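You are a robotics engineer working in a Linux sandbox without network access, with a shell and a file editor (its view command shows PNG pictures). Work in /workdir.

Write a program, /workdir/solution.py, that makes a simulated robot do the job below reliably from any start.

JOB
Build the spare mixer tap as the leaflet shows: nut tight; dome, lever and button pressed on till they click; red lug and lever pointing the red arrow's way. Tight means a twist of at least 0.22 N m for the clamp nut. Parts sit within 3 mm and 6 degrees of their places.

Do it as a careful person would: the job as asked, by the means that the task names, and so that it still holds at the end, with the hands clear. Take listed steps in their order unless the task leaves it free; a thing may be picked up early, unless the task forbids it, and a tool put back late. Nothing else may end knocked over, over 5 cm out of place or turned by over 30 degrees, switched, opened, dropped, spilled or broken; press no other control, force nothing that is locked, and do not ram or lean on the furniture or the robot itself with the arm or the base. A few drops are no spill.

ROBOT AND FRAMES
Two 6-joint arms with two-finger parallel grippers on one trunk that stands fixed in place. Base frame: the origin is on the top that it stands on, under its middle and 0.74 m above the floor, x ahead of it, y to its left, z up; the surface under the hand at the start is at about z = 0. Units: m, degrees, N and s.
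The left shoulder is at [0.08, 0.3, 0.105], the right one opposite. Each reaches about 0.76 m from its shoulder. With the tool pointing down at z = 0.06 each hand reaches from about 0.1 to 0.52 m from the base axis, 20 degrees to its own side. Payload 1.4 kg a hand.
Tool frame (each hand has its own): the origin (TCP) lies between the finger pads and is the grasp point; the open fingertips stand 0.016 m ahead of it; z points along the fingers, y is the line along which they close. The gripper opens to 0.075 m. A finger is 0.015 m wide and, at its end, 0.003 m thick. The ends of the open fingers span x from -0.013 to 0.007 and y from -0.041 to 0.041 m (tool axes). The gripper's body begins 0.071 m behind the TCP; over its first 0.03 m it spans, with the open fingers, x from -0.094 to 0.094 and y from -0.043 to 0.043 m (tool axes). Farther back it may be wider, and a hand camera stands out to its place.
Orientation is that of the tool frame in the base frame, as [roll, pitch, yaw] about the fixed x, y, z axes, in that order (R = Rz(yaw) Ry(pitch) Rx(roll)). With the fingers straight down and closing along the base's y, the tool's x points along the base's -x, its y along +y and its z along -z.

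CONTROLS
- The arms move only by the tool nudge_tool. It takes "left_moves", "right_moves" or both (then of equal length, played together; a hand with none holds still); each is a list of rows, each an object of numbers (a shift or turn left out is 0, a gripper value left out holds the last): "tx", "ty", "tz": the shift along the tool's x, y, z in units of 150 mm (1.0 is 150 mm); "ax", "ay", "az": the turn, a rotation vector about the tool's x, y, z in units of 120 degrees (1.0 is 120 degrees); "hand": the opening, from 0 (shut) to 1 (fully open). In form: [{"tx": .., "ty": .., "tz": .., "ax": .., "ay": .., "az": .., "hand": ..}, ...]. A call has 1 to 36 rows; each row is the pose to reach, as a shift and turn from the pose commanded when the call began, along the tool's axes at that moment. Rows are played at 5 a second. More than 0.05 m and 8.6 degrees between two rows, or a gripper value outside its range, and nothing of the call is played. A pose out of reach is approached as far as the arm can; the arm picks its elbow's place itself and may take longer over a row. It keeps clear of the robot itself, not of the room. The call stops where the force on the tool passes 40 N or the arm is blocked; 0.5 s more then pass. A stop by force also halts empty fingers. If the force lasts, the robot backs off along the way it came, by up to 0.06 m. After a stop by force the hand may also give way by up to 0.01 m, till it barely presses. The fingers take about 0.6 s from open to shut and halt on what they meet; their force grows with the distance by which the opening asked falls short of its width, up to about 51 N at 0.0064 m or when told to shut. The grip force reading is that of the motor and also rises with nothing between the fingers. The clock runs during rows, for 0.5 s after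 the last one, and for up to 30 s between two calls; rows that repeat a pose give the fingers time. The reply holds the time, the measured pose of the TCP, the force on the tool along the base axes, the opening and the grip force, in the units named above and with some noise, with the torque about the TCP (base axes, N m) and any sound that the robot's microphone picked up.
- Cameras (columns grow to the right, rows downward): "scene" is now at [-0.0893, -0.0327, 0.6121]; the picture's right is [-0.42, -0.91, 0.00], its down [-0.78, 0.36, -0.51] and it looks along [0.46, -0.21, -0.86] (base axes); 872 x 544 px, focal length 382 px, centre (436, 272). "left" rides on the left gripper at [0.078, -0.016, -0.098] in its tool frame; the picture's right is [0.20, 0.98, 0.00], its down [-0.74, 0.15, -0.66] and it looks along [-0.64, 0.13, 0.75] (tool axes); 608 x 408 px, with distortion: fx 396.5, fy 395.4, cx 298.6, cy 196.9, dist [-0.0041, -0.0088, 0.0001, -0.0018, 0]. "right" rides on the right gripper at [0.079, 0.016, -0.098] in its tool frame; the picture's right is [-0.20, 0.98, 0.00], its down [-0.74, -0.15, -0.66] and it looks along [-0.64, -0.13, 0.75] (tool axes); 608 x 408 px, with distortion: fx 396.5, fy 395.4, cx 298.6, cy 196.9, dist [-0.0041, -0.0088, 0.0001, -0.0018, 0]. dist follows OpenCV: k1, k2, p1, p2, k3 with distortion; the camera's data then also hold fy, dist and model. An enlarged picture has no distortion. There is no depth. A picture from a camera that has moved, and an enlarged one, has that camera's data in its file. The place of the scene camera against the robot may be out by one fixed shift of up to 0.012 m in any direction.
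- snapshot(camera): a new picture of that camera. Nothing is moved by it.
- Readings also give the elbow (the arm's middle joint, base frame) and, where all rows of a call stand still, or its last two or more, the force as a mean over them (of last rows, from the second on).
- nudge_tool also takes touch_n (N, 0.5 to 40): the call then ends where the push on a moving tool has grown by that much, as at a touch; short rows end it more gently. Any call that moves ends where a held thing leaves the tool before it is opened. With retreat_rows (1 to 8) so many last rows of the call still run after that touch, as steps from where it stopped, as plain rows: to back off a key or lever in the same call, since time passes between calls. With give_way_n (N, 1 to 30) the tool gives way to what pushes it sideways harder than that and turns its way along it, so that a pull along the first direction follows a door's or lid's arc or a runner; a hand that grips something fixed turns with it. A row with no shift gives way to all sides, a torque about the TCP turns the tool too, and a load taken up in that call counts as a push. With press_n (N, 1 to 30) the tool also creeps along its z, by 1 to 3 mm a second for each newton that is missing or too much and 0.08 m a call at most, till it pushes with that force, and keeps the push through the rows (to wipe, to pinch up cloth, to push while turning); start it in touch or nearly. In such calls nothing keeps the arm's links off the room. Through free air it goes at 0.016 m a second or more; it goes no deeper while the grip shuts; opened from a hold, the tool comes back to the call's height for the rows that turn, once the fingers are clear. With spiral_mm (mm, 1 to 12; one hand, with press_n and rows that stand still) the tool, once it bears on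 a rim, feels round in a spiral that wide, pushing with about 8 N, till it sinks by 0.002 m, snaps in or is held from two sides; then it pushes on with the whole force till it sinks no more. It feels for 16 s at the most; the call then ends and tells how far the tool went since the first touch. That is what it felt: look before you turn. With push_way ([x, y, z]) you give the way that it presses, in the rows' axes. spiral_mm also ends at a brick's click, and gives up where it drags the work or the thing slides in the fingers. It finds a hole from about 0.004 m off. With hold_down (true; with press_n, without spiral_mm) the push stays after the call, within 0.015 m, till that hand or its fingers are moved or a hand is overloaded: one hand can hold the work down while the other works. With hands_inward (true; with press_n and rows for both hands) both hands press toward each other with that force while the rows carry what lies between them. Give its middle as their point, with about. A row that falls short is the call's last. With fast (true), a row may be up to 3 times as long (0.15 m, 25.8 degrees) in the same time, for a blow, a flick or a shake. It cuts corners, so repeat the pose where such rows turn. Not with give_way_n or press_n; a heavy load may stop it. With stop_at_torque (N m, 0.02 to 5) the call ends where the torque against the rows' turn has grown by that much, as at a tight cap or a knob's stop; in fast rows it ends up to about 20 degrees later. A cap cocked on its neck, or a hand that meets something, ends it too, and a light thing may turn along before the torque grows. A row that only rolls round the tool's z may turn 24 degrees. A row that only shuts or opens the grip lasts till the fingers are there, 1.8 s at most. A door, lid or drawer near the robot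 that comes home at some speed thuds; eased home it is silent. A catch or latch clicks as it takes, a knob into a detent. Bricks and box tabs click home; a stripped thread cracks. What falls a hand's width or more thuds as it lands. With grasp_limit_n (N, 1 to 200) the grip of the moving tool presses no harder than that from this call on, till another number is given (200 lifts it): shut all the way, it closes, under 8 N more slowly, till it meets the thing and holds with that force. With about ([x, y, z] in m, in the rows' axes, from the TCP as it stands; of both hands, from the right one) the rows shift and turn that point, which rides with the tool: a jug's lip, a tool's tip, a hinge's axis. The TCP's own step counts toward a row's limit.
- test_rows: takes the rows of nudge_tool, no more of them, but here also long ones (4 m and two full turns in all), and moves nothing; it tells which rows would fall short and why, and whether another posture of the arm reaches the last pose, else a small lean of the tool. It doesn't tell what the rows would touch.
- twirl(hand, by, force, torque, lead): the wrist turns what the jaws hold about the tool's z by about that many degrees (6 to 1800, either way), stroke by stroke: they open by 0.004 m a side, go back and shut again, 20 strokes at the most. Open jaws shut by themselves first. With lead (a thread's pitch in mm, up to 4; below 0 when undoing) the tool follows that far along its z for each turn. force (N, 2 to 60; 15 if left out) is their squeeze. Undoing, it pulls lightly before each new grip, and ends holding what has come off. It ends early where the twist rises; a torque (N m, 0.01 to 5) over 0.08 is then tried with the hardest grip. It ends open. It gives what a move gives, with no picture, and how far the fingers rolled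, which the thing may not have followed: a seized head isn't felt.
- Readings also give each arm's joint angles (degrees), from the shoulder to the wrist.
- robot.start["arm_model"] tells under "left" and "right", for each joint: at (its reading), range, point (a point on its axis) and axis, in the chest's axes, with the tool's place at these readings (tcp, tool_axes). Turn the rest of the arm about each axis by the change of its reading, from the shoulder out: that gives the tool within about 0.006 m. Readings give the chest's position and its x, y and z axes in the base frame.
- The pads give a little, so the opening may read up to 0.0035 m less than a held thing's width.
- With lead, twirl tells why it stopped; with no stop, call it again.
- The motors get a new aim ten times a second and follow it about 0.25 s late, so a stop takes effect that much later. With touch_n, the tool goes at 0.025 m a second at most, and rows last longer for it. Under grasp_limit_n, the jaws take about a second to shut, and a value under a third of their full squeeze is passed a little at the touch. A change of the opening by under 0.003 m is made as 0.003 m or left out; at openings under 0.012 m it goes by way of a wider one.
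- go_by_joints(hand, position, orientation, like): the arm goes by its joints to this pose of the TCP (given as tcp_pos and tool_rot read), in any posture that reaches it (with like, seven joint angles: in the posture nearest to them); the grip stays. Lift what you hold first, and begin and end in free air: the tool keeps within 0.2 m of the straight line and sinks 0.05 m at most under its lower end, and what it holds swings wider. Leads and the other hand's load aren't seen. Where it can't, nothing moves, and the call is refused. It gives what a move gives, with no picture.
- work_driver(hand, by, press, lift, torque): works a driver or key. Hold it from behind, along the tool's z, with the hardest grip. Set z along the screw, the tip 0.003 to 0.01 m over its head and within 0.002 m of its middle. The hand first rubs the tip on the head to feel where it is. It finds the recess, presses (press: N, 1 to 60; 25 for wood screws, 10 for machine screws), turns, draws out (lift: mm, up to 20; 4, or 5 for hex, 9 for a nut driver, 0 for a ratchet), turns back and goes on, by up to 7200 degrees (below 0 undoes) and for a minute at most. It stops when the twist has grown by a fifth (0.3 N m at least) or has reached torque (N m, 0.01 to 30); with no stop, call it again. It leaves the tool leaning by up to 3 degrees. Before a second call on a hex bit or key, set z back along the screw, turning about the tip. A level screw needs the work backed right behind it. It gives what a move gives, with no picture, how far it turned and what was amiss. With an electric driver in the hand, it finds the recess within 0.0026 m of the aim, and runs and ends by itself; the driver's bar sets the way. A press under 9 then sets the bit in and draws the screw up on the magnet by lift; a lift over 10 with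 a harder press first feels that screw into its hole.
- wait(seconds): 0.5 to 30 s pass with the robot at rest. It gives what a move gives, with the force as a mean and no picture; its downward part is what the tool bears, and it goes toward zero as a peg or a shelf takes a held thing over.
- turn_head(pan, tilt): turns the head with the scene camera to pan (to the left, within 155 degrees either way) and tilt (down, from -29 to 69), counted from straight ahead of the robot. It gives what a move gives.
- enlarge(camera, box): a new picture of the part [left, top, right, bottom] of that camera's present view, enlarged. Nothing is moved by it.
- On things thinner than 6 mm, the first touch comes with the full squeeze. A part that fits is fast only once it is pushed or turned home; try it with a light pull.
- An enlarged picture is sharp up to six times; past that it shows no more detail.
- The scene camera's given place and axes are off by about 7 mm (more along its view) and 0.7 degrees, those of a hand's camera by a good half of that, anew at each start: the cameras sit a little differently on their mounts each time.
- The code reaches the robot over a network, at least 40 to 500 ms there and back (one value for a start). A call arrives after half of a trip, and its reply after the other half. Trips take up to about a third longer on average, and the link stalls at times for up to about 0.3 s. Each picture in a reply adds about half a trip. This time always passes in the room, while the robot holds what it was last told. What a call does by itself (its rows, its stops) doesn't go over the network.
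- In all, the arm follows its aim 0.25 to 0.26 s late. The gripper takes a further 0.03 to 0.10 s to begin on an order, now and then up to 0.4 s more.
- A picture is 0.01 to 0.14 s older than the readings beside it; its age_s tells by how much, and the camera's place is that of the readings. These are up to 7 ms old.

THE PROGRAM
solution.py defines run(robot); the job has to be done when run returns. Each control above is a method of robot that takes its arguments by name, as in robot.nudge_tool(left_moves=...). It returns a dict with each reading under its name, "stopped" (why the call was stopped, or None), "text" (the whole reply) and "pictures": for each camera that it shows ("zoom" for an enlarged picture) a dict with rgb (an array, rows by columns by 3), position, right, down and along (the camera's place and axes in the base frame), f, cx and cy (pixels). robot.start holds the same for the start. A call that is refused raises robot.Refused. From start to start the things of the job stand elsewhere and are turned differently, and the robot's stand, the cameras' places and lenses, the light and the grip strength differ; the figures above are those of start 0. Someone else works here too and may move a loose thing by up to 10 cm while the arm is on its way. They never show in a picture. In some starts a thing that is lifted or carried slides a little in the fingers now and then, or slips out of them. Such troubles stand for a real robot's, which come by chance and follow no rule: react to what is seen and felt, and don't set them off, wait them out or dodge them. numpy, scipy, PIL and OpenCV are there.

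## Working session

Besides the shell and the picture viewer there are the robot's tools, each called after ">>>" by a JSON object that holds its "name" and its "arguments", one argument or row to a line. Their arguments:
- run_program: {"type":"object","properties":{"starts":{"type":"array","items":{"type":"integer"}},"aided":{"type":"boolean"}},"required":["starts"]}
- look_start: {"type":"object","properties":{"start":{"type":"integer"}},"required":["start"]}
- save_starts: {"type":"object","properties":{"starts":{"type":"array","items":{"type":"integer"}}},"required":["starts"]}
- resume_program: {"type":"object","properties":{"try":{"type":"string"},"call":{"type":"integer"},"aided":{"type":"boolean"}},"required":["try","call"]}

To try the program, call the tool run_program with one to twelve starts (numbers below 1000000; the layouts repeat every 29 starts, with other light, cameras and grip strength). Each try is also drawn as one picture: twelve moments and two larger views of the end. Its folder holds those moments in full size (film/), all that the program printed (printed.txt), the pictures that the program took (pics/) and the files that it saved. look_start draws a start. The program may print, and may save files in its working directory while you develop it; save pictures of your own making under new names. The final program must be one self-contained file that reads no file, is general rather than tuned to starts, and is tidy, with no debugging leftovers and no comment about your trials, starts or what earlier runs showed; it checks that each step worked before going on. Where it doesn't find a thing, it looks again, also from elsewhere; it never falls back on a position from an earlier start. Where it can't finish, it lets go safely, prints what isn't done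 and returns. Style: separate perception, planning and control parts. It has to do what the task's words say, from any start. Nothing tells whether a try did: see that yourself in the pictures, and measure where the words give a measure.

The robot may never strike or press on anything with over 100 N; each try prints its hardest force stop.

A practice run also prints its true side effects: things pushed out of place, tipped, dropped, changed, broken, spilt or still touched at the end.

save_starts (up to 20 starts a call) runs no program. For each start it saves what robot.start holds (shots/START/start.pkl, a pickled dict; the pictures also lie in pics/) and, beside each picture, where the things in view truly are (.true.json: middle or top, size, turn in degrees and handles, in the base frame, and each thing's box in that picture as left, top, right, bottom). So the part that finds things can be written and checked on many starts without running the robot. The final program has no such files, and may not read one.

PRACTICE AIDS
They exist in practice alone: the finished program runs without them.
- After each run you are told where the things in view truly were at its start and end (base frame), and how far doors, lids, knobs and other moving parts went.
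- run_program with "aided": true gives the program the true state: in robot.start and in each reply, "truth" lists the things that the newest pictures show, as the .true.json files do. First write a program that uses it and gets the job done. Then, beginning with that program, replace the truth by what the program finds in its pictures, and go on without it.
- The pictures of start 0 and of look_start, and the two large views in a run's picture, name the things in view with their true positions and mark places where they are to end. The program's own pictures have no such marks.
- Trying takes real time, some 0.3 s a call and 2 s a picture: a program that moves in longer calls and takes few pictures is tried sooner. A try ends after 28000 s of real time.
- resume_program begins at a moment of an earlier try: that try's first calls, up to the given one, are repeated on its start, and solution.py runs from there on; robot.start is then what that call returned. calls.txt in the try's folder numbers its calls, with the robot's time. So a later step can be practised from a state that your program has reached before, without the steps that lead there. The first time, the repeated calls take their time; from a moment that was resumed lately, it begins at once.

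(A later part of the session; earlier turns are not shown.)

```bash
cd /workdir; for s in 72 82; do echo "#### $s"; awk '/== .* cartridge/{p=1} /== .* clamp nut/{p=0} p' runs/024_start$s/out.txt | cut -c1-210 | grep -v "travel\|tapfit\|\] tap " | head -60; done
```

```text
#### 72
== [243 452s] cartridge [428.2  -15.69  -0.03] left 0.4 614 None
[245 459s] front cartridge 0.75 221 [427.34 -18.35   4.24] -5 1 [-0.86 -2.66  4.27 -0.58 -0.13 -0.13]
   [246 462s] settled miss [ 0.19  0.01  1.82 -0.04 -0.35  0.11] F [-0.6  0.6  0.8] M [0.   0.01 0.  ] op 25.1 0.0
   [249 466s] settled miss [-0.25 -0.22 -1.14 -0.02  0.15  0.02] F [ 0.5 -1.1  0.2] M [0.03 0.   0.02] op 25.1 0.1
   [250 468s] fingers miss [-0.44  0.27 -2.63  0.17  0.24 -0.11] F [-0.9  0.7  0.5] M [-0.02 -0.01  0.03] op 9.2 28.3
[253 474s] held 0.75 178 [-4.21  0.22  0.48 -0.01  2.49 -0.54]
   [256 479s] settled miss [-0.06  0.48 -0.11 -0.02 -0.3  -0.08] F [-0.2  0.4  0.9] M [-0.04  0.03  0.  ] op 9.2 29.2
[256 479s] witness [ 45.83  36.08 -43.41  75.8   37.68 -60.61]
[259 485s] held 0.77 185 [-0.23 -0.02  0.32 -0.35  0.35 -0.43]
[259 485s] TRI cartridge [0.7  0.74] 341 [ 0.9  -0.37 -1.1  -1.24 -1.4  -2.67] depth 0.13
   [260 488s] settled miss [ 0.13 -0.41 -0.77 -0.13  0.   -0.18] F [-0.8  0.2 -0.3] M [ 0.04 -0.04  0.03] op 9.2 29.5
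[262 488s] held 0.87 200 [-0.72  0.2   0.88  0.11  1.17 -0.08]
[262 488s] TRI cartridge [0.83 0.65] 350 [ 0.32 -0.09 -0.36 -0.31 -0.58 -0.59] depth -0.65
   [263 491s] settled miss [ 0.21 -0.16 -0.36  0.01  0.31 -0.23] F [ 1.1 -1.8  0.1] M [0.03 0.03 0.01] op 9.2 29.6
[265 491s] held 0.83 200 [-0.62  0.16  0.9   0.1   0.78 -0.39]
[265 491s] TRI cartridge [0.8  0.63] 344 [ 0.33 -0.06 -0.41 -0.09 -0.56 -0.17] depth -2.27
   [266 495s] lower to 130.3 lag -0.8 miss [-0.38 -0.08 -0.76 -0.06  0.08 -0.05] F [ 1.  -0.2  0.1] M [0.   0.01 0.  ] op 9.2 28.9
   [266 495s] settled miss [-0.38 -0.08 -0.76 -0.06  0.08 -0.05] F [ 1.  -0.2  0.1] M [0.   0.01 0.  ] op 9.2 28.9
   [267 497s] lower to 119.3 lag 0.3 miss [-0.85  0.11  0.35 -0.05  0.18 -0.15] F [ 0.7 -0.9 -0.1] M [-0.01  0.03 -0.02] op 9.2 29.2
   [268 498s] lower to 109.3 lag 0.9 miss [-0.43  0.11  0.97 -0.05  0.18 -0.15] F [ 0.9 -0.3  0.4] M [ 0.02  0.   -0.04] op 9.2 28.7
   [269 500s] lower to 105.3 lag 0.2 miss [-0.26  0.11  0.28 -0.04  0.28 -0.15] F [ 0.1 -0.1  1.2] M [0.02 0.07 0.03] op 9.2 28.7
   [270 501s] bear [2.5] at 105.3 lag -0.0 miss [-0.46  0.2  -0.27 -0.14  0.29 -0.18] F [ 0.  -0.2  3. ] M [-0.01  0.06  0.01] op 9.2 29.5
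   BIAS cartridge felt [-0.72  0.06 -0.05 -0.14  0.29 -0.18]
   [272 504s] fingers miss [ 0.2   0.1   0.19 -0.01 -0.1  -0.1 ] F [ 0.   1.3 -0.1] M [ 0.    0.   -0.01] op 25.1 0.0
[276 515s] ontap cartridge 0.85 209 [ -0.17  -0.06 105.62   0.39  -0.46  -4.39]
   truth tap cartridge [0.32, 0.235, 0.131] 81.0 0 [0.105, 0.157]
#### 82
== [289 440s] cartridge [173.02 181.25   0.25] left 0.5 614 None
[291 444s] front cartridge 0.77 229 [171.2  181.49   1.01] 14 0 [-1.82  0.24  0.76  0.03  0.28  0.49]
   [292 447s] settled miss [ 0.17  0.74  0.1   0.31 -0.04 -0.22] F [-0.6  0.1  1.1] M [0.03 0.02 0.  ] op 27.3 0.1
   [293 448s] settled miss [ 0.1   0.78 -0.3   0.29  0.06 -0.22] F [ 0.7 -1.  -0.5] M [ 0.06 -0.02  0.01] op 27.3 0.0
   [294 450s] fingers miss [-0.29  0.68 -0.91  0.15  0.24 -0.05] F [-0.6  0.2  2.6] M [ 0.03 -0.05  0.03] op 9.0 33.2
[297 454s] held 0.71 198 [-1.64  0.02  4.18  0.72  3.04 -0.18]
   [298 456s] settled miss [-0.01 -0.34 -0.52  0.06  0.45 -0.19] F [0.2 0.2 0.1] M [ 0.    0.05 -0.04] op 9.4 29.0
[298 456s] witness [ 35.58   8.47   9.58  39.81  32.43 -60.54]
[301 461s] held 0.77 205 [-0.1   0.04  0.19 -0.04  0.1   0.12]
[301 461s] TRI cartridge [0.63 0.77] 368 [ 1.05 -0.47 -1.35 -1.83 -1.42 -3.2 ] depth 1.05
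   [302 463s] settled miss [-0.51  0.15  0.02  0.15 -0.05  0.18] F [-0.8  0.2 -0.7] M [ 0.05 -0.01  0.01] op 9.4 29.3
[304 463s] held 0.76 209 [-0.95  0.16  1.2   0.35  1.4   0.46]
[304 463s] TRI cartridge [0.67 0.7 ] 368 [ 0.44 -0.09 -0.47 -1.58 -0.72 -3.95] depth 0.24
   [307 468s] settled miss [ 0.16  0.4  -0.94 -0.04 -0.15 -0.08] F [-1.3  0.5 -2. ] M [-0.02  0.02  0.02] op 9.4 28.7
[309 468s] held 0.71 209 [-0.51  0.13  0.64  0.15  0.81 -0.12]
[309 468s] TRI cartridge [0.64 0.72] 372 [ 0.72 -0.08 -0.52 -0.68 -1.32 -1.59] depth 0.33
   [310 471s] settled miss [-0.43  0.29 -0.34 -0.07 -0.33  0.23] F [-0.6  1.2 -1.5] M [0.01 0.01 0.04] op 9.4 28.6
[312 471s] held 0.72 213 [-0.74  0.1   0.58  0.21  1.34  0.19]
[312 471s] TRI cartridge [0.63 0.71] 364 [ 0.71 -0.08 -0.54 -0.57 -1.25 -1.33] depth 0.44
   [313 473s] lower to 130.8 lag -0.3 miss [-0.26  0.19 -0.28  0.05  0.37 -0.05] F [ 0.2 -0.6 -0.3] M [0.   0.02 0.04] op 9.4 29.1
   [315 475s] settled miss [-0.24  0.2  -1.6  -0.12 -0.11 -0.09] F [1.  0.  0.4] M [0.02 0.   0.01] op 9.4 28.8
   [316 477s] lower to 119.8 lag -0.8 miss [-0.54  0.19 -0.8  -0.02 -0.12 -0.15] F [ 1.  -1.7  0.3] M [0.02 0.02 0.02] op 9.4 28.7
   [317 478s] lower to 109.8 lag 6.9 miss [-0.61  0.31  6.89 -0.27 -0.49 -0.03] F [-0.2 -0.6  4.6] M [-0.04  0.01  0.09] op 9.4 29.4
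   [318 480s] bear [2.5] at 109.8 lag 7.0 miss [-0.21  0.5   0.08  0.08 -0.04  0.28] F [-1.4  0.2  1.6] M [-0.09 -0.07  0.08] op 9.4 29.1
   [320 484s] feel True off [-0.01  0.78  4.89 -0.12  1.19  1.06] miss [-1.36  0.83 -6.05 -0.12  1.19  1.06] F [ 1.1 -1.4  0.9] M [-0.12  0.01  0.18] op 9.4 28.6
   [321 486s] lower to 105.8 lag 4.1 miss [-0.13 -0.13  4.11 -1.06 -0.08  0.74] F [ 0.  -0.6  2.5] M [-0.01  0.03  0.14] op 9.4 29.5
   [322 487s] bear [2.5] at 105.8 lag 3.9 miss [-0.22 -0.12 -0.21 -0.84  0.09  0.72] F [-0.2 -0.5  0.3] M [-0.07  0.03  0.13] op 9.4 29.1
   [324 492s] feel True off [ 0.65 -0.14  0.1   0.03  0.87  0.62] miss [-1.01 -0.2  -3.76  0.03  0.87  0.62] F [ 0.3 -1.9  0.1] M [-0.05 -0.02  0.13] op 9.4 29.8
   [325 494s] bear [2.5] at 105.8 lag -0.4 miss [-0.14 -0.45 -0.47 -0.32  0.42  0.51] F [ 0.8 -1.1  2.2] M [-0.07  0.02  0.04] op 9.4 29.5
   BIAS cartridge felt [ 0.09 -0.09 -0.4  -0.32  0.42  0.51]
   [327 495s] fingers miss [ 0.3  -0.2  -0.   -0.01 -0.1  -0.  ] F [ 0.2 -0.3  0.6] M [-0.02  0.02  0.01] op 25.4 0.1
[331 505s] ontap cartridge 0.82 200 [ -0.27   0.37 105.91  -0.    -0.55  -5.02]
   truth tap cartridge [0.322, 0.121, 0.131] 88.0 0 [0.105, 0.157]
Trying again, as the cartridge does not sit right.
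[333 505s] front board 0.98 326 [309.14 120.66  -0.27] 3 0 [ 0.24  0.06 -0.27  0.06 -0.05  0.04]
[334 505s] ontap cartridge 0.83 201 [ -0.28   0.36 105.88   0.01  -0.52  -4.98]
   truth tap cartridge [0.322, 0.121, 0.131] 88.0 0 [0.105, 0.157]
== survey [335 505s] lack [] 281 30
[336 505s] ontap cartridge 0.82 200 [ -0.28   0.37 105.88   0.01  -0.53  -5.02]
   truth tap cartridge [0.322, 0.121, 0.131] 88.0 0 [0.105, 0.157]
== spout yaw 0.0
[337 505s] ontap spout 0.85 183 [-0.24  0.14 64.12  0.14  0.93 -3.26]
   truth swivel spout [0.407, 0.122, 0.125] 91.0 2 [0.059, 0.191]
== [337 505s] cartridge [308.6  120.95 105.88] left 0.4 614 None
[339 524s] front cartridge 0.76 189 [309.24 122.54 105.43] -2 1 [ 0.63  1.58 -0.46 -0.09  0.02 -0.83]
   [340 527s] settled miss [-0.05  0.73 -0.01  0.11 -0.21  0.1 ] F [ 0.5 -0.1  0.8] M [0.02 0.   0.05] op 25.4 0.1
   [341 528s] settled miss [ 0.18  1.05 -0.1   0.22 -0.01  0.14] F [ 0.  -0.3  0.8] M [-0.01  0.02  0.01] op 25.4 0.0
   [342 529s] fingers miss [ 0.48  0.16 -1.2   0.34  0.28 -0.12] F [0.5 0.5 0.1] M [-0.01 -0.01  0.  ] op 9.4 28.6
[345 532s] held 0.78 212 [-2.32  0.19 -0.28  0.48  2.81 -0.5 ]
   [347 535s] settled miss [-0.15  0.12 -1.01  0.06  0.1   0.25] F [ 0.4 -0.1 -0.3] M [-0.02  0.04  0.04] op 9.0 28.9
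[347 535s] witness [ 35.58   8.47   9.58  39.81  32.43 -60.54]
[350 540s] held 0.80 192 [-0.09 -0.02  0.13 -0.08  0.13  0.31]
[350 540s] TRI cartridge [0.74 0.74] 364 [ 0.67 -0.35 -0.98 -1.51 -1.01 -2.33] depth 0.36
   [353 544s] settled miss [ 1.05 -0.3   0.64  0.09 -0.07 -0.07] F [-0.7 -0.3 -1.5] M [-0.04 -0.03  0.01] op 9.0 29.1
[355 544s] held 0.83 208 [-0.54  0.1   0.77  0.07  0.91 -0.13]
[355 544s] TRI cartridge [0.73 0.77] 361 [ 0.48 -0.07 -0.71 -0.75 -0.81 -1.86] depth 0.06
   [356 547s] settled miss [ 0.53 -0.52 -0.97  0.13  0.1   0.06] F [ 0.4 -1.1  1.5] M [0.   0.01 0.04] op 9.0 29.1
[358 547s] held 0.77 201 [-0.56  0.11  0.85  0.24  0.94  0.34]
[358 547s] TRI cartridge [0.69 0.79] 379 [ 0.69 -0.07 -0.54 -1.11 -1.47 -2.58] depth -0.29
   [361 551s] settled miss [-0.04  0.45  0.18 -0.11 -0.1  -0.01] F [-0.5 -0.9  0.9] M [-0.01  0.04  0.01] op 9.0 29.1
```

```bash
cd /workdir; grep -h "truth tap cart" runs/024_*/out.txt runs/022_*/out.txt | wc -l; for d in runs/022_* runs/024_*; do b=$(grep -h "truth tap cart" $d/out.txt | tail -1); o=$(grep -h "ontap cartridge" $d/out.txt | tail -1| cut -c1-120); echo "$d $b | $o"; done
```

```text
25
runs/022_start43    truth tap cartridge [0.32, 0.235, 0.131] 87.0 0 [0.105, 0.157] | [240 389s] ontap cartridge 0.79 196 [ -0.12  -0.14 105.59   0.49  -0.48   0.92]
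runs/022_start44    truth tap cartridge [0.304, 0.028, 0.131] -92.0 0 [0.105, 0.157] | [245 364s] ontap cartridge 0.83 232 [  0.25   0.06 105.47  -0.11   0.47   0.11]
runs/022_start46    truth tap cartridge [0.246, 0.024, 0.131] 146.0 0 [0.105, 0.157] | [284 434s] ontap cartridge 0.86 213 [  0.04   0.06 105.73  -0.39  -0.45   3.49]
runs/022_start47    truth tap cartridge [0.244, 0.158, 0.131] -93.0 0 [0.105, 0.157] | [338 473s] ontap cartridge 0.75 206 [  0.34  -0.12 105.84  -0.36   0.65  -0.49]
runs/022_start49    truth tap cartridge [0.233, 0.054, 0.131] -4.0 0 [0.105, 0.157] | [330 629s] ontap cartridge 0.82 215 [  0.02  -0.17 106.34   0.65   0.25   0.19]
runs/022_start50    truth tap cartridge [0.317, 0.027, 0.131] -95.0 0 [0.105, 0.157] | [275 478s] ontap cartridge 0.81 223 [  0.2    0.14 105.76  -0.12   0.46  -0.06]
runs/022_start52    truth tap cartridge [0.313, 0.107, 0.131] -98.0 0 [0.105, 0.157] | [311 485s] ontap cartridge 0.80 215 [  0.11   0.31 105.57  -0.54   0.67   0.7 ]
runs/022_start53    truth tap cartridge [0.322, 0.121, 0.131] 88.0 0 [0.105, 0.157] | [280 414s] ontap cartridge 0.79 191 [ -0.12   0.29 105.21  -0.06  -0.32  -4.86]
runs/022_start54  | 
runs/022_start56    truth tap cartridge [0.328, 0.197, 0.131] -95.0 0 [0.105, 0.157] | [269 451s] ontap cartridge 0.74 189 [  0.02   0.07 105.08  -0.43   0.28  -0.5 ]
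runs/022_start57    truth tap cartridge [0.306, 0.119, 0.131] -88.0 0 [0.105, 0.157] | [269 409s] ontap cartridge 0.86 235 [  0.15  -0.02 104.58  -0.08   0.33  -0.37]
runs/022_start58  | 
runs/024_start62    truth tap cartridge [0.308, 0.16, 0.131] -91.0 0 [0.105, 0.157] | [252 412s] ontap cartridge 0.83 229 [  0.23   0.07 105.58  -0.27   0.42  -0.65]
runs/024_start72    truth tap cartridge [0.32, 0.235, 0.131] 81.0 0 [0.105, 0.157] | [276 515s] ontap cartridge 0.85 209 [ -0.17  -0.06 105.62   0.39  -0.46  -4.39]
runs/024_start73    truth tap cartridge [0.304, 0.028, 0.131] -91.0 0 [0.105, 0.157] | [279 480s] ontap cartridge 0.83 227 [  0.09   0.08 105.    -0.09   0.48   0.42]
runs/024_start75    truth tap cartridge [0.246, 0.023, 0.131] 143.0 0 [0.105, 0.157] | [300 488s] ontap cartridge 0.88 220 [ -0.33   0.1  106.03  -0.52  -0.6    0.76]
runs/024_start76    truth tap cartridge [0.31, 0.197, 0.131] -95.0 0 [0.105, 0.157] | [304 559s] ontap cartridge 0.84 226 [  0.14   0.01 105.89  -0.38   0.49  -0.46]
runs/024_start78    truth tap cartridge [0.233, 0.054, 0.131] -4.0 0 [0.105, 0.157] | [319 632s] ontap cartridge 0.85 220 [ -0.32  -0.04 105.98   0.53  -0.02   0.17]
runs/024_start81    truth tap cartridge [0.313, 0.108, 0.131] -99.0 0 [0.105, 0.157] | [287 518s] ontap cartridge 0.86 236 [  0.32   0.   105.45  -0.29   0.54  -0.42]
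runs/024_start82    truth tap cartridge [0.322, 0.121, 0.131] 90.0 0 [0.105, 0.157] | [377 577s] ontap cartridge 0.81 196 [ -0.24   0.22 105.74   0.11  -0.44  -3.38]
runs/024_start83    truth tap cartridge [0.306, -0.184, 0.131] -85.0 0 [0.105, 0.157] | [428 899s] ontap cartridge 0.82 227 [  0.35   0.12 105.5    0.34   0.49   1.11]
runs/024_start85    truth tap cartridge [0.328, 0.197, 0.131] -95.0 0 [0.105, 0.157] | [270 427s] ontap cartridge 0.77 209 [  0.19  -0.29 105.14  -0.2    0.37  -0.05]
runs/024_start86    truth tap cartridge [0.306, 0.119, 0.131] -88.0 0 [0.105, 0.157] | [265 504s] ontap cartridge 0.83 230 [  0.2   -0.14 104.73  -0.09   0.42   0.01]
runs/024_start87    truth tap cartridge [0.316, -0.182, 0.131] -88.0 0 [0.105, 0.157] | [286 508s] ontap cartridge 0.81 218 [  0.15  -0.16 105.6    0.5    0.45   0.69]
```

```bash
cd /workdir; ls runs/024_start82/fit_30* runs/024_start82/fit_31* runs/024_start72/fit_2[56]*; python - <<'E'
import cv2,numpy as np
a=[cv2.imread(f) for f in ['runs/024_start82/fit_301_tri.jpg','runs/024_start82/fit_312_tri.jpg','runs/024_start72/fit_265_tri.jpg']]
cv2.imwrite('/tmp/m.png',np.vstack(a))
E
```

```text
runs/024_start72/fit_253_held.jpg
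runs/024_start72/fit_259_held.jpg
runs/024_start72/fit_259_tri.jpg
runs/024_start72/fit_262_held.jpg
runs/024_start72/fit_262_tri.jpg
runs/024_start72/fit_265_held.jpg
runs/024_start72/fit_265_tri.jpg
runs/024_start82/fit_301_held.jpg
runs/024_start82/fit_301_tri.jpg
runs/024_start82/fit_304_held.jpg
runs/024_start82/fit_304_tri.jpg
runs/024_start82/fit_309_held.jpg
runs/024_start82/fit_309_tri.jpg
runs/024_start82/fit_312_held.jpg
runs/024_start82/fit_312_tri.jpg
```

View /tmp/m.png

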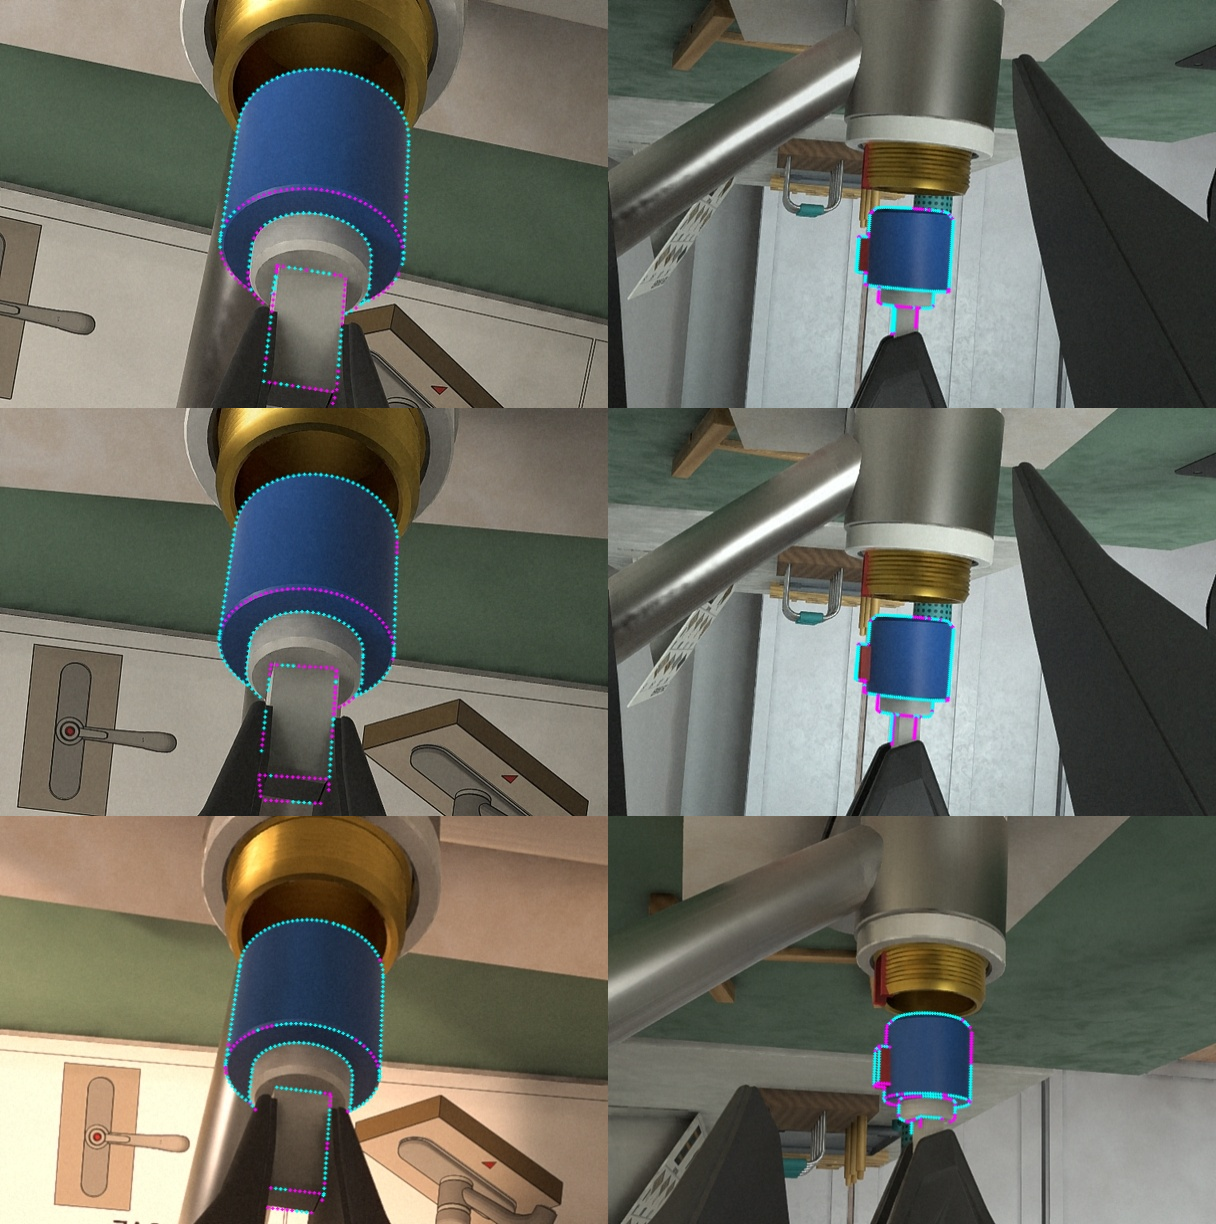

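```bash
cd /workdir; sed -n 1,420p src/f_planning.py
```

```text
# ======================================================================================
# PLANNING: the room and the free paths through it
# ======================================================================================

FAR = 0.05
TRUNK_FOOT = disc(58, 0, 70)
ROBOT_SOLIDS = [TRUNK_FOOT, rod((0, 50), (-130, 560), 30), disc(110, 520, 700, x=-110)]
ARM_FOOT = [disc(55, -105, 40), block(-38, 38, -102, 102, -105, -95)]
BARRED = [TRUNK_FOOT, rod((-15, 50), (-170, 560), 39)] + [
    solid for base in ARM_BASES.values() for solid in placed([block(-37, 37, -112, 112, -105, -42)], base)]
SCENE_EYE = np.array([-0.09, -0.02, 0.61])
FOLDED = np.array([0, -30, 15, 70, 0, 0]) * DEG
PARKED = {"left": np.array([20, -40, 14, 15, 0, 0]) * DEG, "right": np.array([-20, -40, 14, 15, 0, 0]) * DEG}
FINGERTIP_BALLS = np.r_[(BALL_FINGER != 0) & (HAND_BALLS[:, 2] > -0.01), np.zeros(len(LINK_BALLS), bool)]


def other_side(side):
    return "left" if side == "right" else "right"


def distance(solids, points, radii=0.0):
    """Gap between each ball and the nearest solid, FAR at the most."""
    flat = points.reshape(-1, 3).astype(np.float32)
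    reach = FAR + np.max(radii)
    gaps = np.full(len(flat), reach, np.float32)
    if not len(flat):
        return gaps.reshape(points.shape[:-1])
    columns, low, high = flat.T.copy(), flat.min(0), flat.max(0)
    for T, half, rounding in solids:
        middle, size = T[:3, 3], np.abs(T[:3, :3]) @ half + reach
        if (middle + size < low).any() or (middle - size > high).any():
            continue
        near = np.flatnonzero(np.abs(columns[2] - middle[2]) < size[2])
        for axis in (1, 0):
            near = near[np.abs(columns[axis, near] - middle[axis]) < size[axis]]
        x, y, z = (np.abs((flat[near] - middle) @ T[:3, :3]) - (half - (rounding, rounding, 0))).T
        side = np.hypot(np.maximum(x, 0), np.maximum(y, 0)) + np.minimum(np.maximum(x, y), 0) - rounding
        gap = np.hypot(np.maximum(side, 0), np.maximum(z, 0)) + np.minimum(np.maximum(side, z), 0)
        gaps[near] = np.minimum(gaps[near], gap)
    return np.minimum(gaps.reshape(points.shape[:-1]) - radii, FAR)


def barred_gaps(side, q, opening):
    """Gap of each ball to where the robot's controller, which goes by its readings, does not let it come: near
    the trunk, the arms' feet and the arm's own upper link."""
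    (T, points, _), centres, hand = forward(q), ball_centres(q, opening), slice(len(HAND_BALLS))
    centres[..., CAMERA_BALLS, :] = carried(T, np.array([(75, 19 if side == "right" else -19, -133)]) * MM)
    gaps = distance(BARRED, apply(ARM_BASES[side], centres), BALL_RADII)
    way, reach = np.diff(points[..., :2, :], axis=-2) / UPPER_ARM, centres[..., hand, :] - points[..., :1, :]
    aside = reach - way * np.clip((reach * way).sum(-1, keepdims=True), 0, UPPER_ARM)
    gaps[..., hand] = np.minimum(gaps[..., hand], np.linalg.norm(aside, axis=-1) - BALL_RADII[hand] - 0.05)
    return gaps


class Thing:
    """A shape at a pose; fitted once it is part of the tap, lost when it has been missed there."""

    def __init__(self, shape, T, fitted=False):
        self.shape, self.T, self.fitted, self.lost = shape, T, fitted, False

    def solids(self):
        return placed(self.shape.solids, self.T)

    def middle(self):
        return apply(self.T, self.shape.middle)


class Room:
    """What is known to stand on the table, the mat's borders and what lies beyond them, and the arms."""

    def __init__(self):
        self.things, self.walls, self.arms = [], [], {}
        self.board = self.mat = None

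    def set_mat(self, borders):
        """A wall stands along the mat's far side, and other people's things lie beyond its ends."""
        self.mat, widths = borders, -borders[:, 2] - np.roll(borders[:, 2], 2)
        far = np.argmin(widths + 0.01 * borders[:, 2])
        self.walls = [solid for k, room, height in ((far, 0, 900), ((far + 1) % 4, 150, 180), (far - 1, 150, 180))
                      for solid in placed([block(room, room + 300, -1200, 1200, 0, height)],
                                          turn_z(math.atan2(borders[k, 1], borders[k, 0])) @ shift(x=-borders[k, 2]))]

    def mat_cells(self):
        """Points all over the mat that are within reach and not under a thing."""
        cells = lattice(np.arange(-0.1, 0.8, 0.025), np.arange(-0.9, 0.9, 0.025), 0.006)
        reach = np.min([np.linalg.norm(cells - arm.base[:3, 3], axis=1) for arm in self.arms.values()], axis=0)
        return cells[(cells[:, :2] @ self.mat[:, :2].T + self.mat[:, 2] < -0.02).all(1) & (reach < 0.66)
                     & (distance(self.solids() + self.arm_feet(), cells) > 0.008)]

    def arm_feet(self):
        return [solid for arm in self.arms.values() for solid in placed(ARM_FOOT, arm.base)]

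    def all(self, shape, fitted=False):
        return [thing for thing in self.things if thing.shape is shape and thing.fitted == fitted]

    def solids(self, without=(), fitted=True):
        return ROBOT_SOLIDS + self.walls + [solid for thing in self.things if thing not in without
                                            and (fitted or not thing.fitted) for solid in thing.solids()]

    def supports(self, but=None):
        """The flat solids on which a part may lie."""
        counts = {BOARD: 1, STAND: 1, REST: 3, GASKET: 1, PLATE: 1}
        return [solid for thing in self.things if thing is not but for solid in thing.solids()[:counts.get(thing.shape, 0)]]

    def arm_solids(self, side, q):
        chosen = np.r_[0, np.flatnonzero(BALL_FINGER < 0)[0], np.flatnonzero(BALL_RADII > 0.02)]
        balls = zip(self.arms[side].balls(q, FULL_OPENING)[chosen], np.maximum(BALL_RADII[chosen], 0.04))
        return [(pose(centre), np.full(3, r), r) for centre, r in balls] + placed(ARM_FOOT, self.arms[side].base)

    def space(self, side, without=(), other=None):
        """The free space of one arm, with the other one parked or at the given joints."""
        idle = other_side(side)
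        others = self.arm_solids(idle, PARKED[idle] if other is None else other)
        return Space(self.arms[side], self.solids(without) + others, self.solids(without, fitted=False) + others)

    def tap_mesh(self, without=()):
        """The board with all that is fitted on it, in the board's frame."""
        return sum((thing.shape.mesh.at(inv(self.board.T) @ thing.T) for thing in self.things
                    if thing.fitted and thing is not self.board and thing not in without), BOARD.mesh)

    def seat(self, thing, height):
        """Notes a part as fitted at that height on the tap; the spout hangs a little in its bearing."""
        yaw = yaw_of(inv(self.board.T) @ thing.T) if thing.shape is SPOUT else 0.0
        thing.T = self.board.T @ shift(z=height) @ turn_z(yaw) @ turn_y(1.1 * DEG * (thing.shape is SPOUT))
        thing.fitted = True

    def move_board(self, T):
        change = T @ inv(self.board.T)
        for thing in self.things:
            if thing.fitted:
                thing.T = change @ thing.T

    def on_tap(self, T):
        return norm(T[:2, 3] - self.board.T[:2, 3]) < 0.012 and T[2, 3] > 0.03 and tilt_of(T) < 25 * DEG

    def lift(self, thing):
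        """How far a thing has to be raised straight up before it is free."""
        if self.on_tap(thing.T):
            top = max(other.T[2, 3] + other.shape.top for other in self.things
                      if other.fitted and other.shape is not SPOUT)
            return max(0.01, top + 0.008 - thing.T[2, 3])
        return 0.08 if thing.shape is SPOUT and tilt_of(thing.T) < 8 * DEG else 0.025


def apart(a, b):
    """Lengths of the moves from each of some sets of joints to each of some others."""
    return np.linalg.norm((np.array(a)[:, None] - np.array(b)) * (1.3, 1.3, 1, 0.7, 0.7, 0.5), axis=2)


def passable(a, b, free):
    q = np.linspace(a, b, 3 + int(np.abs(a - b).max() / 0.02))
    return free(q).all()


def grow_together(start, goal, free):
    """Grows a tree of free moves from each end till they meet; gives the way through them, or None."""
    chance, trees, count = np.random.default_rng(0), ([[start]], [[goal]]), 24
    for round_ in range(50):
        own, other = trees[round_ % 2], trees[1 - round_ % 2]
        tips = np.array([chain[-1] for chain in own])
        share = np.clip(chance.uniform(-0.5, 1.5, (count, 1)), 0, 1)
        aims = np.where(chance.random((count, 1)) < 0.6, start + share * (goal - start), chance.choice(tips, count))
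        aims += min(0.6, 0.2 + 0.03 * round_) * (chance.normal(size=(count, 6)) * (0.6, 1, 1, 0.8, 0.5, 0.7)
                                                 - (0, 0.6, 0.2, 0.2, 0, 0))
        nearest = apart(aims, tips).argmin(1)
        steps = aims - tips[nearest]
        steps /= np.maximum(1, np.abs(steps).max(1, keepdims=True) / 0.4)
        ways = tips[nearest, None] + np.linspace(0.05, 1, 20)[:, None] * steps[:, None]
        passed = np.cumprod(free(ways.reshape(-1, 6)).reshape(count, -1), axis=1).sum(1)
        grown = [own[k] + [way[n - 1 if n == len(way) else 2 * n // 3]] for k, way, n in zip(nearest, ways, passed) if n > 3]
        own += grown
        if grown:
            lengths = apart([chain[-1] for chain in grown], [chain[-1] for chain in other])
            for k in chance.permutation(len(grown))[:6]:
                way = grown[k] + other[lengths[k].argmin()][::-1]
                if passable(grown[k][-1], way[len(grown[k])], free):
                    return way[::-1] if round_ % 2 else way
    return None


def shortened(corners, free):
    """The same way with its detours cut off."""
    for _ in range(3):
        if len(corners) == 2:
            break
        points = [a + share * (b - a) for a, b in zip(corners, corners[1:]) for share in (0, 0.5)] + [corners[-1]]
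        corners, k = [points[0]], 0
        while k < len(points) - 1:
            k = next((n for n in range(len(points) - 1, k + 2 - k % 2, -1) if passable(points[k], points[n], free)),
                     k + 2 - k % 2)
            corners.append(points[k])
    return corners


class Space:
    """Collision tests for one arm."""

    def __init__(self, arm, solids, loose):
        self.arm, self.loose = arm, loose
        self.solids = solids + placed([block(-38, 38, -102, 102, -105, -98)], arm.base)
        self.column = placed([disc(46, -105, 50)], arm.base)

    def gaps(self, q, opening):
        """Gap of each ball of hand and links to the room, the table and the robot itself."""
        centres, hand = self.arm.balls(q, opening), slice(len(HAND_BALLS))
        gaps = np.min([distance(self.solids, centres, BALL_RADII), centres[..., 2] - BALL_RADII,
                       barred_gaps(self.arm.side, q, opening)], axis=0)
        gaps[..., hand] = np.minimum(gaps[..., hand], distance(self.column, centres[..., hand, :], BALL_RADII[hand]))
        return gaps

    def load_gap(self, T, shape, solids=None):
        """Least gap of a shape at these poses."""
        return distance((self.solids if solids is None else solids) + self.column, carried(T, shape.skin)).min(-1)

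    def crowding(self, q, opening):
        """Cost of standing at these joints: nothing in free air, infinite in collision."""
        gaps = self.gaps(q, opening)
        cost = (np.clip(1 - gaps / np.where(FINGERTIP_BALLS, 0.005, 0.014), 0, 1) ** 2 *
                np.where(FINGERTIP_BALLS, 0.25, 1.5)).sum(-1)
        return np.where((gaps > np.where(FINGERTIP_BALLS, -0.0012, 0.002)).all(-1), cost, np.inf)

    def sight_gap(self, q, point, eye=SCENE_EYE):
        """How near the arm, save for its fingertips, comes to the line from an eye to a point."""
        centres, way = self.arm.balls(q, 0.03)[..., ~FINGERTIP_BALLS, :] - point, unit(eye - point)[..., None, :]
        along = np.maximum((centres * way).sum(-1, keepdims=True), 0)
        return (np.linalg.norm(centres - along * way, axis=-1) - BALL_RADII[~FINGERTIP_BALLS]).min(-1)

    def clearance(self, q, opening, load):
        gap = self.gaps(q, opening).min(-1)
        if load is not None:
            shape, held = load
            T = self.arm.tool(q) @ held
            gap = np.minimum(gap, np.minimum(self.load_gap(T, shape), carried(T, shape.skin)[..., 2].min(-1)))
        return gap

    def path(self, start, goal, opening, load=None, margin=0.022):
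        """Corner points of a free way between two sets of joints, or None."""
        ends = np.array([start, goal])
        end_gaps, end_points = self.clearance(ends, opening, load), self.arm.tool(ends)[:, :3, 3]
        least = min(0, self.arm.margin(ends).min()) - 1e-6

        def free(q):
            away = np.linalg.norm(self.arm.tool(q)[:, None, :3, 3] - end_points, axis=2)
            needed = np.minimum(margin, (0.7 * np.maximum(end_gaps, 0) + np.minimum(end_gaps, 0) + 0.2 * away).min(1))
            return (self.clearance(q, opening, load) >= needed - 0.0005) & (self.arm.margin(q) >= least)

        corners = [start, goal] if passable(start, goal, free) else grow_together(start, goal, free)
        if corners is None:
            return self.path(start, goal, opening, load, margin / 2) if margin > 0.008 else None
        return shortened(corners, free)

    def posture_cost(self, stations, least=2 * DEG):
        """Cost of tool poses that follow each other: stations are (stack of poses, openings or None)."""
        joints = [self.arm.joints(T) for T, _ in stations]
        margin = np.min([self.arm.margin(q) for q in joints], axis=0)
        cost = np.where(margin > least, 3 * np.clip(1 - margin / (10 * DEG), 0, 1) ** 2, np.inf)
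        cost += 0.3 * np.nan_to_num(joints[0][..., 5] / 2) ** 2
        for q, (_, opening) in zip(joints, stations):
            if opening is not None:
                alive = np.isfinite(cost)
                cost[alive] += self.crowding(q[alive], np.broadcast_to(opening, cost.shape)[alive]) / 2
        return cost


def viewpoints(space, mark, near, far, margin, seed, leans=(-0.3, 0.8)):
    """Sets of joints, in free air, at which the hand's camera sees a point from a distance in that range."""
    arm, chance, count = space.arm, np.random.default_rng(seed), 6000
    toward = mark - arm.base[:3, 3]
    R = (turns(2, math.atan2(toward[1], toward[0]) + chance.uniform(-1.3, 1.3, count))
         @ turns(1, -chance.uniform(*leans, count)) @ np.diag([-1.0, 1, -1]) @ turns(2, chance.normal(0, 0.3, count)))
    rays = unit(np.c_[chance.uniform(-0.3, 0.3, count), chance.uniform(-0.35, 0.0, count), np.ones(count)])
    T = np.tile(np.eye(4), (count, 1, 1))
    T[:, :3, :3] = R
    T[:, :3, 3] = mark - np.einsum("nij,nj->ni", R, apply(arm.mount, rays * chance.uniform(near, far, (count, 1))))
    q = arm.joints(T)
    q = q[arm.margin(q) > 4 * DEG][:600]
    heights = arm.balls(q, FULL_OPENING)[..., 2] - BALL_RADII
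    return q[(space.gaps(q, FULL_OPENING).min(1) > margin) & (heights.min(1) > 0.075)]


def behind_fingers(arm, q, points):
    """For each set of joints, which of the points the open fingers hide from the hand's camera."""
    local = carried(np.linalg.inv(arm.tool(q)), points)
    return fingers_at(FULL_OPENING).hides(arm.mount[:3, 3], local.reshape(-1, 3)).reshape(len(q), -1)


def witness_view(space, start, working, q_working, point, eye):
    """Joints from which the idle arm's camera sees a point of the tap past the working arm, and across the line
    from another eye; None if there are none."""
    q = np.vstack([viewpoints(space, point, 0.22, 0.5, 0.035, seed) for seed in range(2)])
    if not len(q):
        return None
    eyes = (space.arm.tool(q) @ space.arm.mount)[:, :3, 3]
    ways, far = unit(eyes - point), np.linalg.norm(eyes - point, axis=1)
    rays = point + np.linspace(0.04, 0.3, 14)[:, None, None] * ways
    gap = np.minimum(working.sight_gap(q_working, point, eyes), distance(working.solids[:-1], rays[:9]).min(0))
    hidden = behind_fingers(space.arm, q, point + 0.01 * UP + np.vstack([0.018 * CORNERS, 0.035 * CORNERS]))
    cost = (8 * hidden.mean(1) + 6 * np.clip(1 - gap / 0.025, 0, 2) + 5 * (ways @ unit(eye - point)) ** 2 + 3 * far
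            + 2 * ways[:, 2] ** 2 + 0.4 * np.abs(q - start).max(1) + 3 * (space.sight_gap(q, point) < 0.04))
    return q[cost.argmin()]


def next_search_view(space, cells, weights, seed):
    """Joints from which the hand's camera sees most of these weighted points, and the worth of that view. A slanting
    look is worth little, as the mat glares in it."""
    arm, chance, best = space.arm, np.random.default_rng(seed), (0.0, None)
    odds = weights / (0.1 + np.linalg.norm(cells - arm.base[:3, 3], axis=1)) ** 3
    q = np.vstack([viewpoints(space, cells[k], 0.2, 0.42, 0.02, seed + k, (-0.8, 0.5))[:25]
                   for k in chance.choice(len(cells), 8, p=odds / odds.sum())])
    for joints, camera in zip(q, arm.tool(q) @ arm.mount):
        seen = apply(inv(camera), cells)
        x, y = seen[:, :2].T / np.maximum(seen[:, 2], 1e-3)
        shown = np.flatnonzero((np.abs(x) < 0.6) & (y > -0.36) & (y < 0.05) & (np.linalg.norm(seen, axis=1) < 0.55))
        ways = camera[:3, 3] - cells[shown]
        rays = cells[shown] + 0.004 * UP + np.linspace(0, 0.75, 12)[:, None, None] * ways
        worth = weights[shown] * np.clip((unit(ways)[:, 2] - 0.5) / 0.35, 0.05, 1)
        gain = worth[distance(space.solids + space.column, rays).min(0) > 0.003].sum() if len(shown) else 0.0
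        best = max(best, (gain, joints), key=lambda entry: entry[0])
    return best


def next_board_view(space, board, start, seed):
    """Joints from which a view of the board tells most about the arm, for little travel."""
    arm, mark = space.arm, (board.T @ POST_MARK)[:3, 3]
    q = viewpoints(space, mark, 0.17, 0.3, 0.045 if len(arm.sightings) < 2 else 0.025, seed)
    if not len(q):
        raise Trouble("the board cannot be seen from anywhere")
    rim = apply(board.T, BOARD.skin[np.abs(BOARD.skin[:, 2] - DECK * MM) < 1e-4])
    seen = carried(np.linalg.inv(arm.tool(q) @ arm.mount), rim)
    share = (np.abs(seen[..., :2]) < seen[..., 2:] * (0.72, 0.48)).all(-1).mean(1)
    known = arm.sensitivity(np.array([s[0] for s in arm.sightings]).reshape(-1, 6), mark).reshape(-1, len(arm.x))
    J = arm.sensitivity(q, mark)
    gain = np.linalg.slogdet(np.eye(len(arm.x)) + known.T @ known + J.transpose(0, 2, 1) @ J)[1]
    return q[np.argmax(gain - 0.8 * np.abs(q - start).max(1) + 12 * np.minimum(share, 0.75))]


# ======================================================================================
# PLANNING: the leaflet's steps, and the grasps with which each part gets home
# ======================================================================================

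BACK_OFF = 0.045
HOVER = 0.007
PRESS_FORCES = (9, 14, 18, 22, 26, 30, 34)
MOST_LAG = 0.11
LEANS = np.arange(-30, 46, 5) * DEG
HEADINGS = np.arange(0, 360, 10) * DEG


def opened(width):
    return np.minimum(width + 0.016, FULL_OPENING)


def pinch(heading, lean, lowest, level, behind=0.0):
    """Tool pose whose fingers reach down to the height lowest and cross the part's axis at the height level,
    or as far behind it as given (millimetres)."""
    tip = lowest + 5.7 * abs(math.sin(lean))
    ahead = (level - tip) * math.tan(lean) - behind
    return turn_z(heading) @ shift(ahead * MM, 0, tip * MM) @ tool_axes(0, lean) @ pose(-FINGERTIP)


def lean_cost(lean):
    return ((lean - 12 * DEG) / (25 * DEG)) ** 2 * 0.7


class Grasps:
    """Tool poses in a part's frame, from rows of (pose, width in millimetres, cost, family, fit for fitting).

    Grasps of one family differ only by the part's own symmetry.
    """

    def __init__(self, shape, rows):
        T, width, cost, family, fits = (np.array(column) for column in zip(*rows))
        width, keep = width * MM, np.ones(len(T), bool)
        for opening, back, least in ((width + 0.002, 0, -0.0007), (opened(width), 0, 0.002),
                                     (opened(width), BACK_OFF / 2, 0.002), (opened(width), BACK_OFF, 0.002)):
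            gaps = distance(shape.solids, hand_ball_centres(T @ shift(z=-back), opening), HAND_BALLS[:, 3])
            keep &= (gaps > np.where(BALL_FINGER != 0, least, 0.006)).all(1)
        self.T, self.width, self.cost, self.fits = T[keep], width[keep], cost[keep], fits[keep]
        self.family = np.unique(family[keep], return_inverse=True)[1]
        self.first = np.unique(self.family, return_index=True)[1]


def round_grasps(width, depths, level, symmetric=True, fits=True):
    """Grasps from all sides that reach down to the first depth, or to the second at least where a far leaning hand
    would touch the mat."""
    rows = []
    for i, lean in enumerate(np.arange(-40, 56, 5) * DEG):
        heights = hand_ball_centres(pinch(0, lean, depths[0], level), 0.05)[:, 2] - HAND_BALLS[:, 3]
        rise = max(0.0, 3 - heights[~FINGERTIP_BALLS[:len(heights)]].min() / MM)
        if depths[0] + rise <= depths[1]:
            rows += [(pinch(heading, lean, depths[0] + rise, max(level, depths[0] + rise + 5)), width,
                      lean_cost(lean) + 0.3 * rise, 100 * i + (0 if symmetric else k), fits)
                     for k, heading in enumerate(HEADINGS)]
    return rows


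def plate_grasps(width, depths):
    """Grasps across a long plate near its hole, from (lowest, cost) pairs."""
    choices = [(lean, behind, *depth) for lean in LEANS for behind in (-20, 0, 20, 35) for depth in depths]
    return [(pinch(heading, lean, lowest, 6, behind), width, lean_cost(lean) + abs(behind) / 40 + cost, k, True)
            for k, (lean, behind, lowest, cost) in enumerate(choices) for heading in (90 * DEG, 270 * DEG)]


def cartridge_grasps():
    """The cartridge is fitted by its stem; round its body it can only be moved."""
    return round_grasps(28, (3, 20), 15, symmetric=False, fits=False) + [
        (pinch(k * 90 * DEG, lean, 35.5, 46), 7.0 if k % 2 else 10.2, lean_cost(lean) + 0.3 * (1 - k % 2),
         100 * i + 50 + k, True) for i, lean in enumerate(LEANS) for k in range(4)]


def spout_grasps():
    """Grasps round the pipe, from stations of (x, z, slope, width, depth short of the pads' middle, cost); away from
    the point of balance, or with the fingertips alone, the spout may droop in the fingers."""
    stations = ((97, 81, 40, 26, 0, 0), (78, 64.7, 40, 24.7, 0, 0.5), (60, 49.4, 40, 23.6, 0, 1.5),
                (117, 95.5, 33, 27, 0, 1.2), (134, 103.8, 24, 30, 0, 2.5),
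                (88, 73.2, 40, 25.4, 7, 2), (69, 57, 40, 24.2, 7, 2.7))
    rows = [(shift(x * MM, 0, z * MM) @ turn_y(-slope * DEG) @ turn_x(roll * DEG) @ tool_axes(flip, lean * DEG)
             @ shift(2 * MM, 0, -short * MM), width, cost + (lean / 50) ** 2)
```

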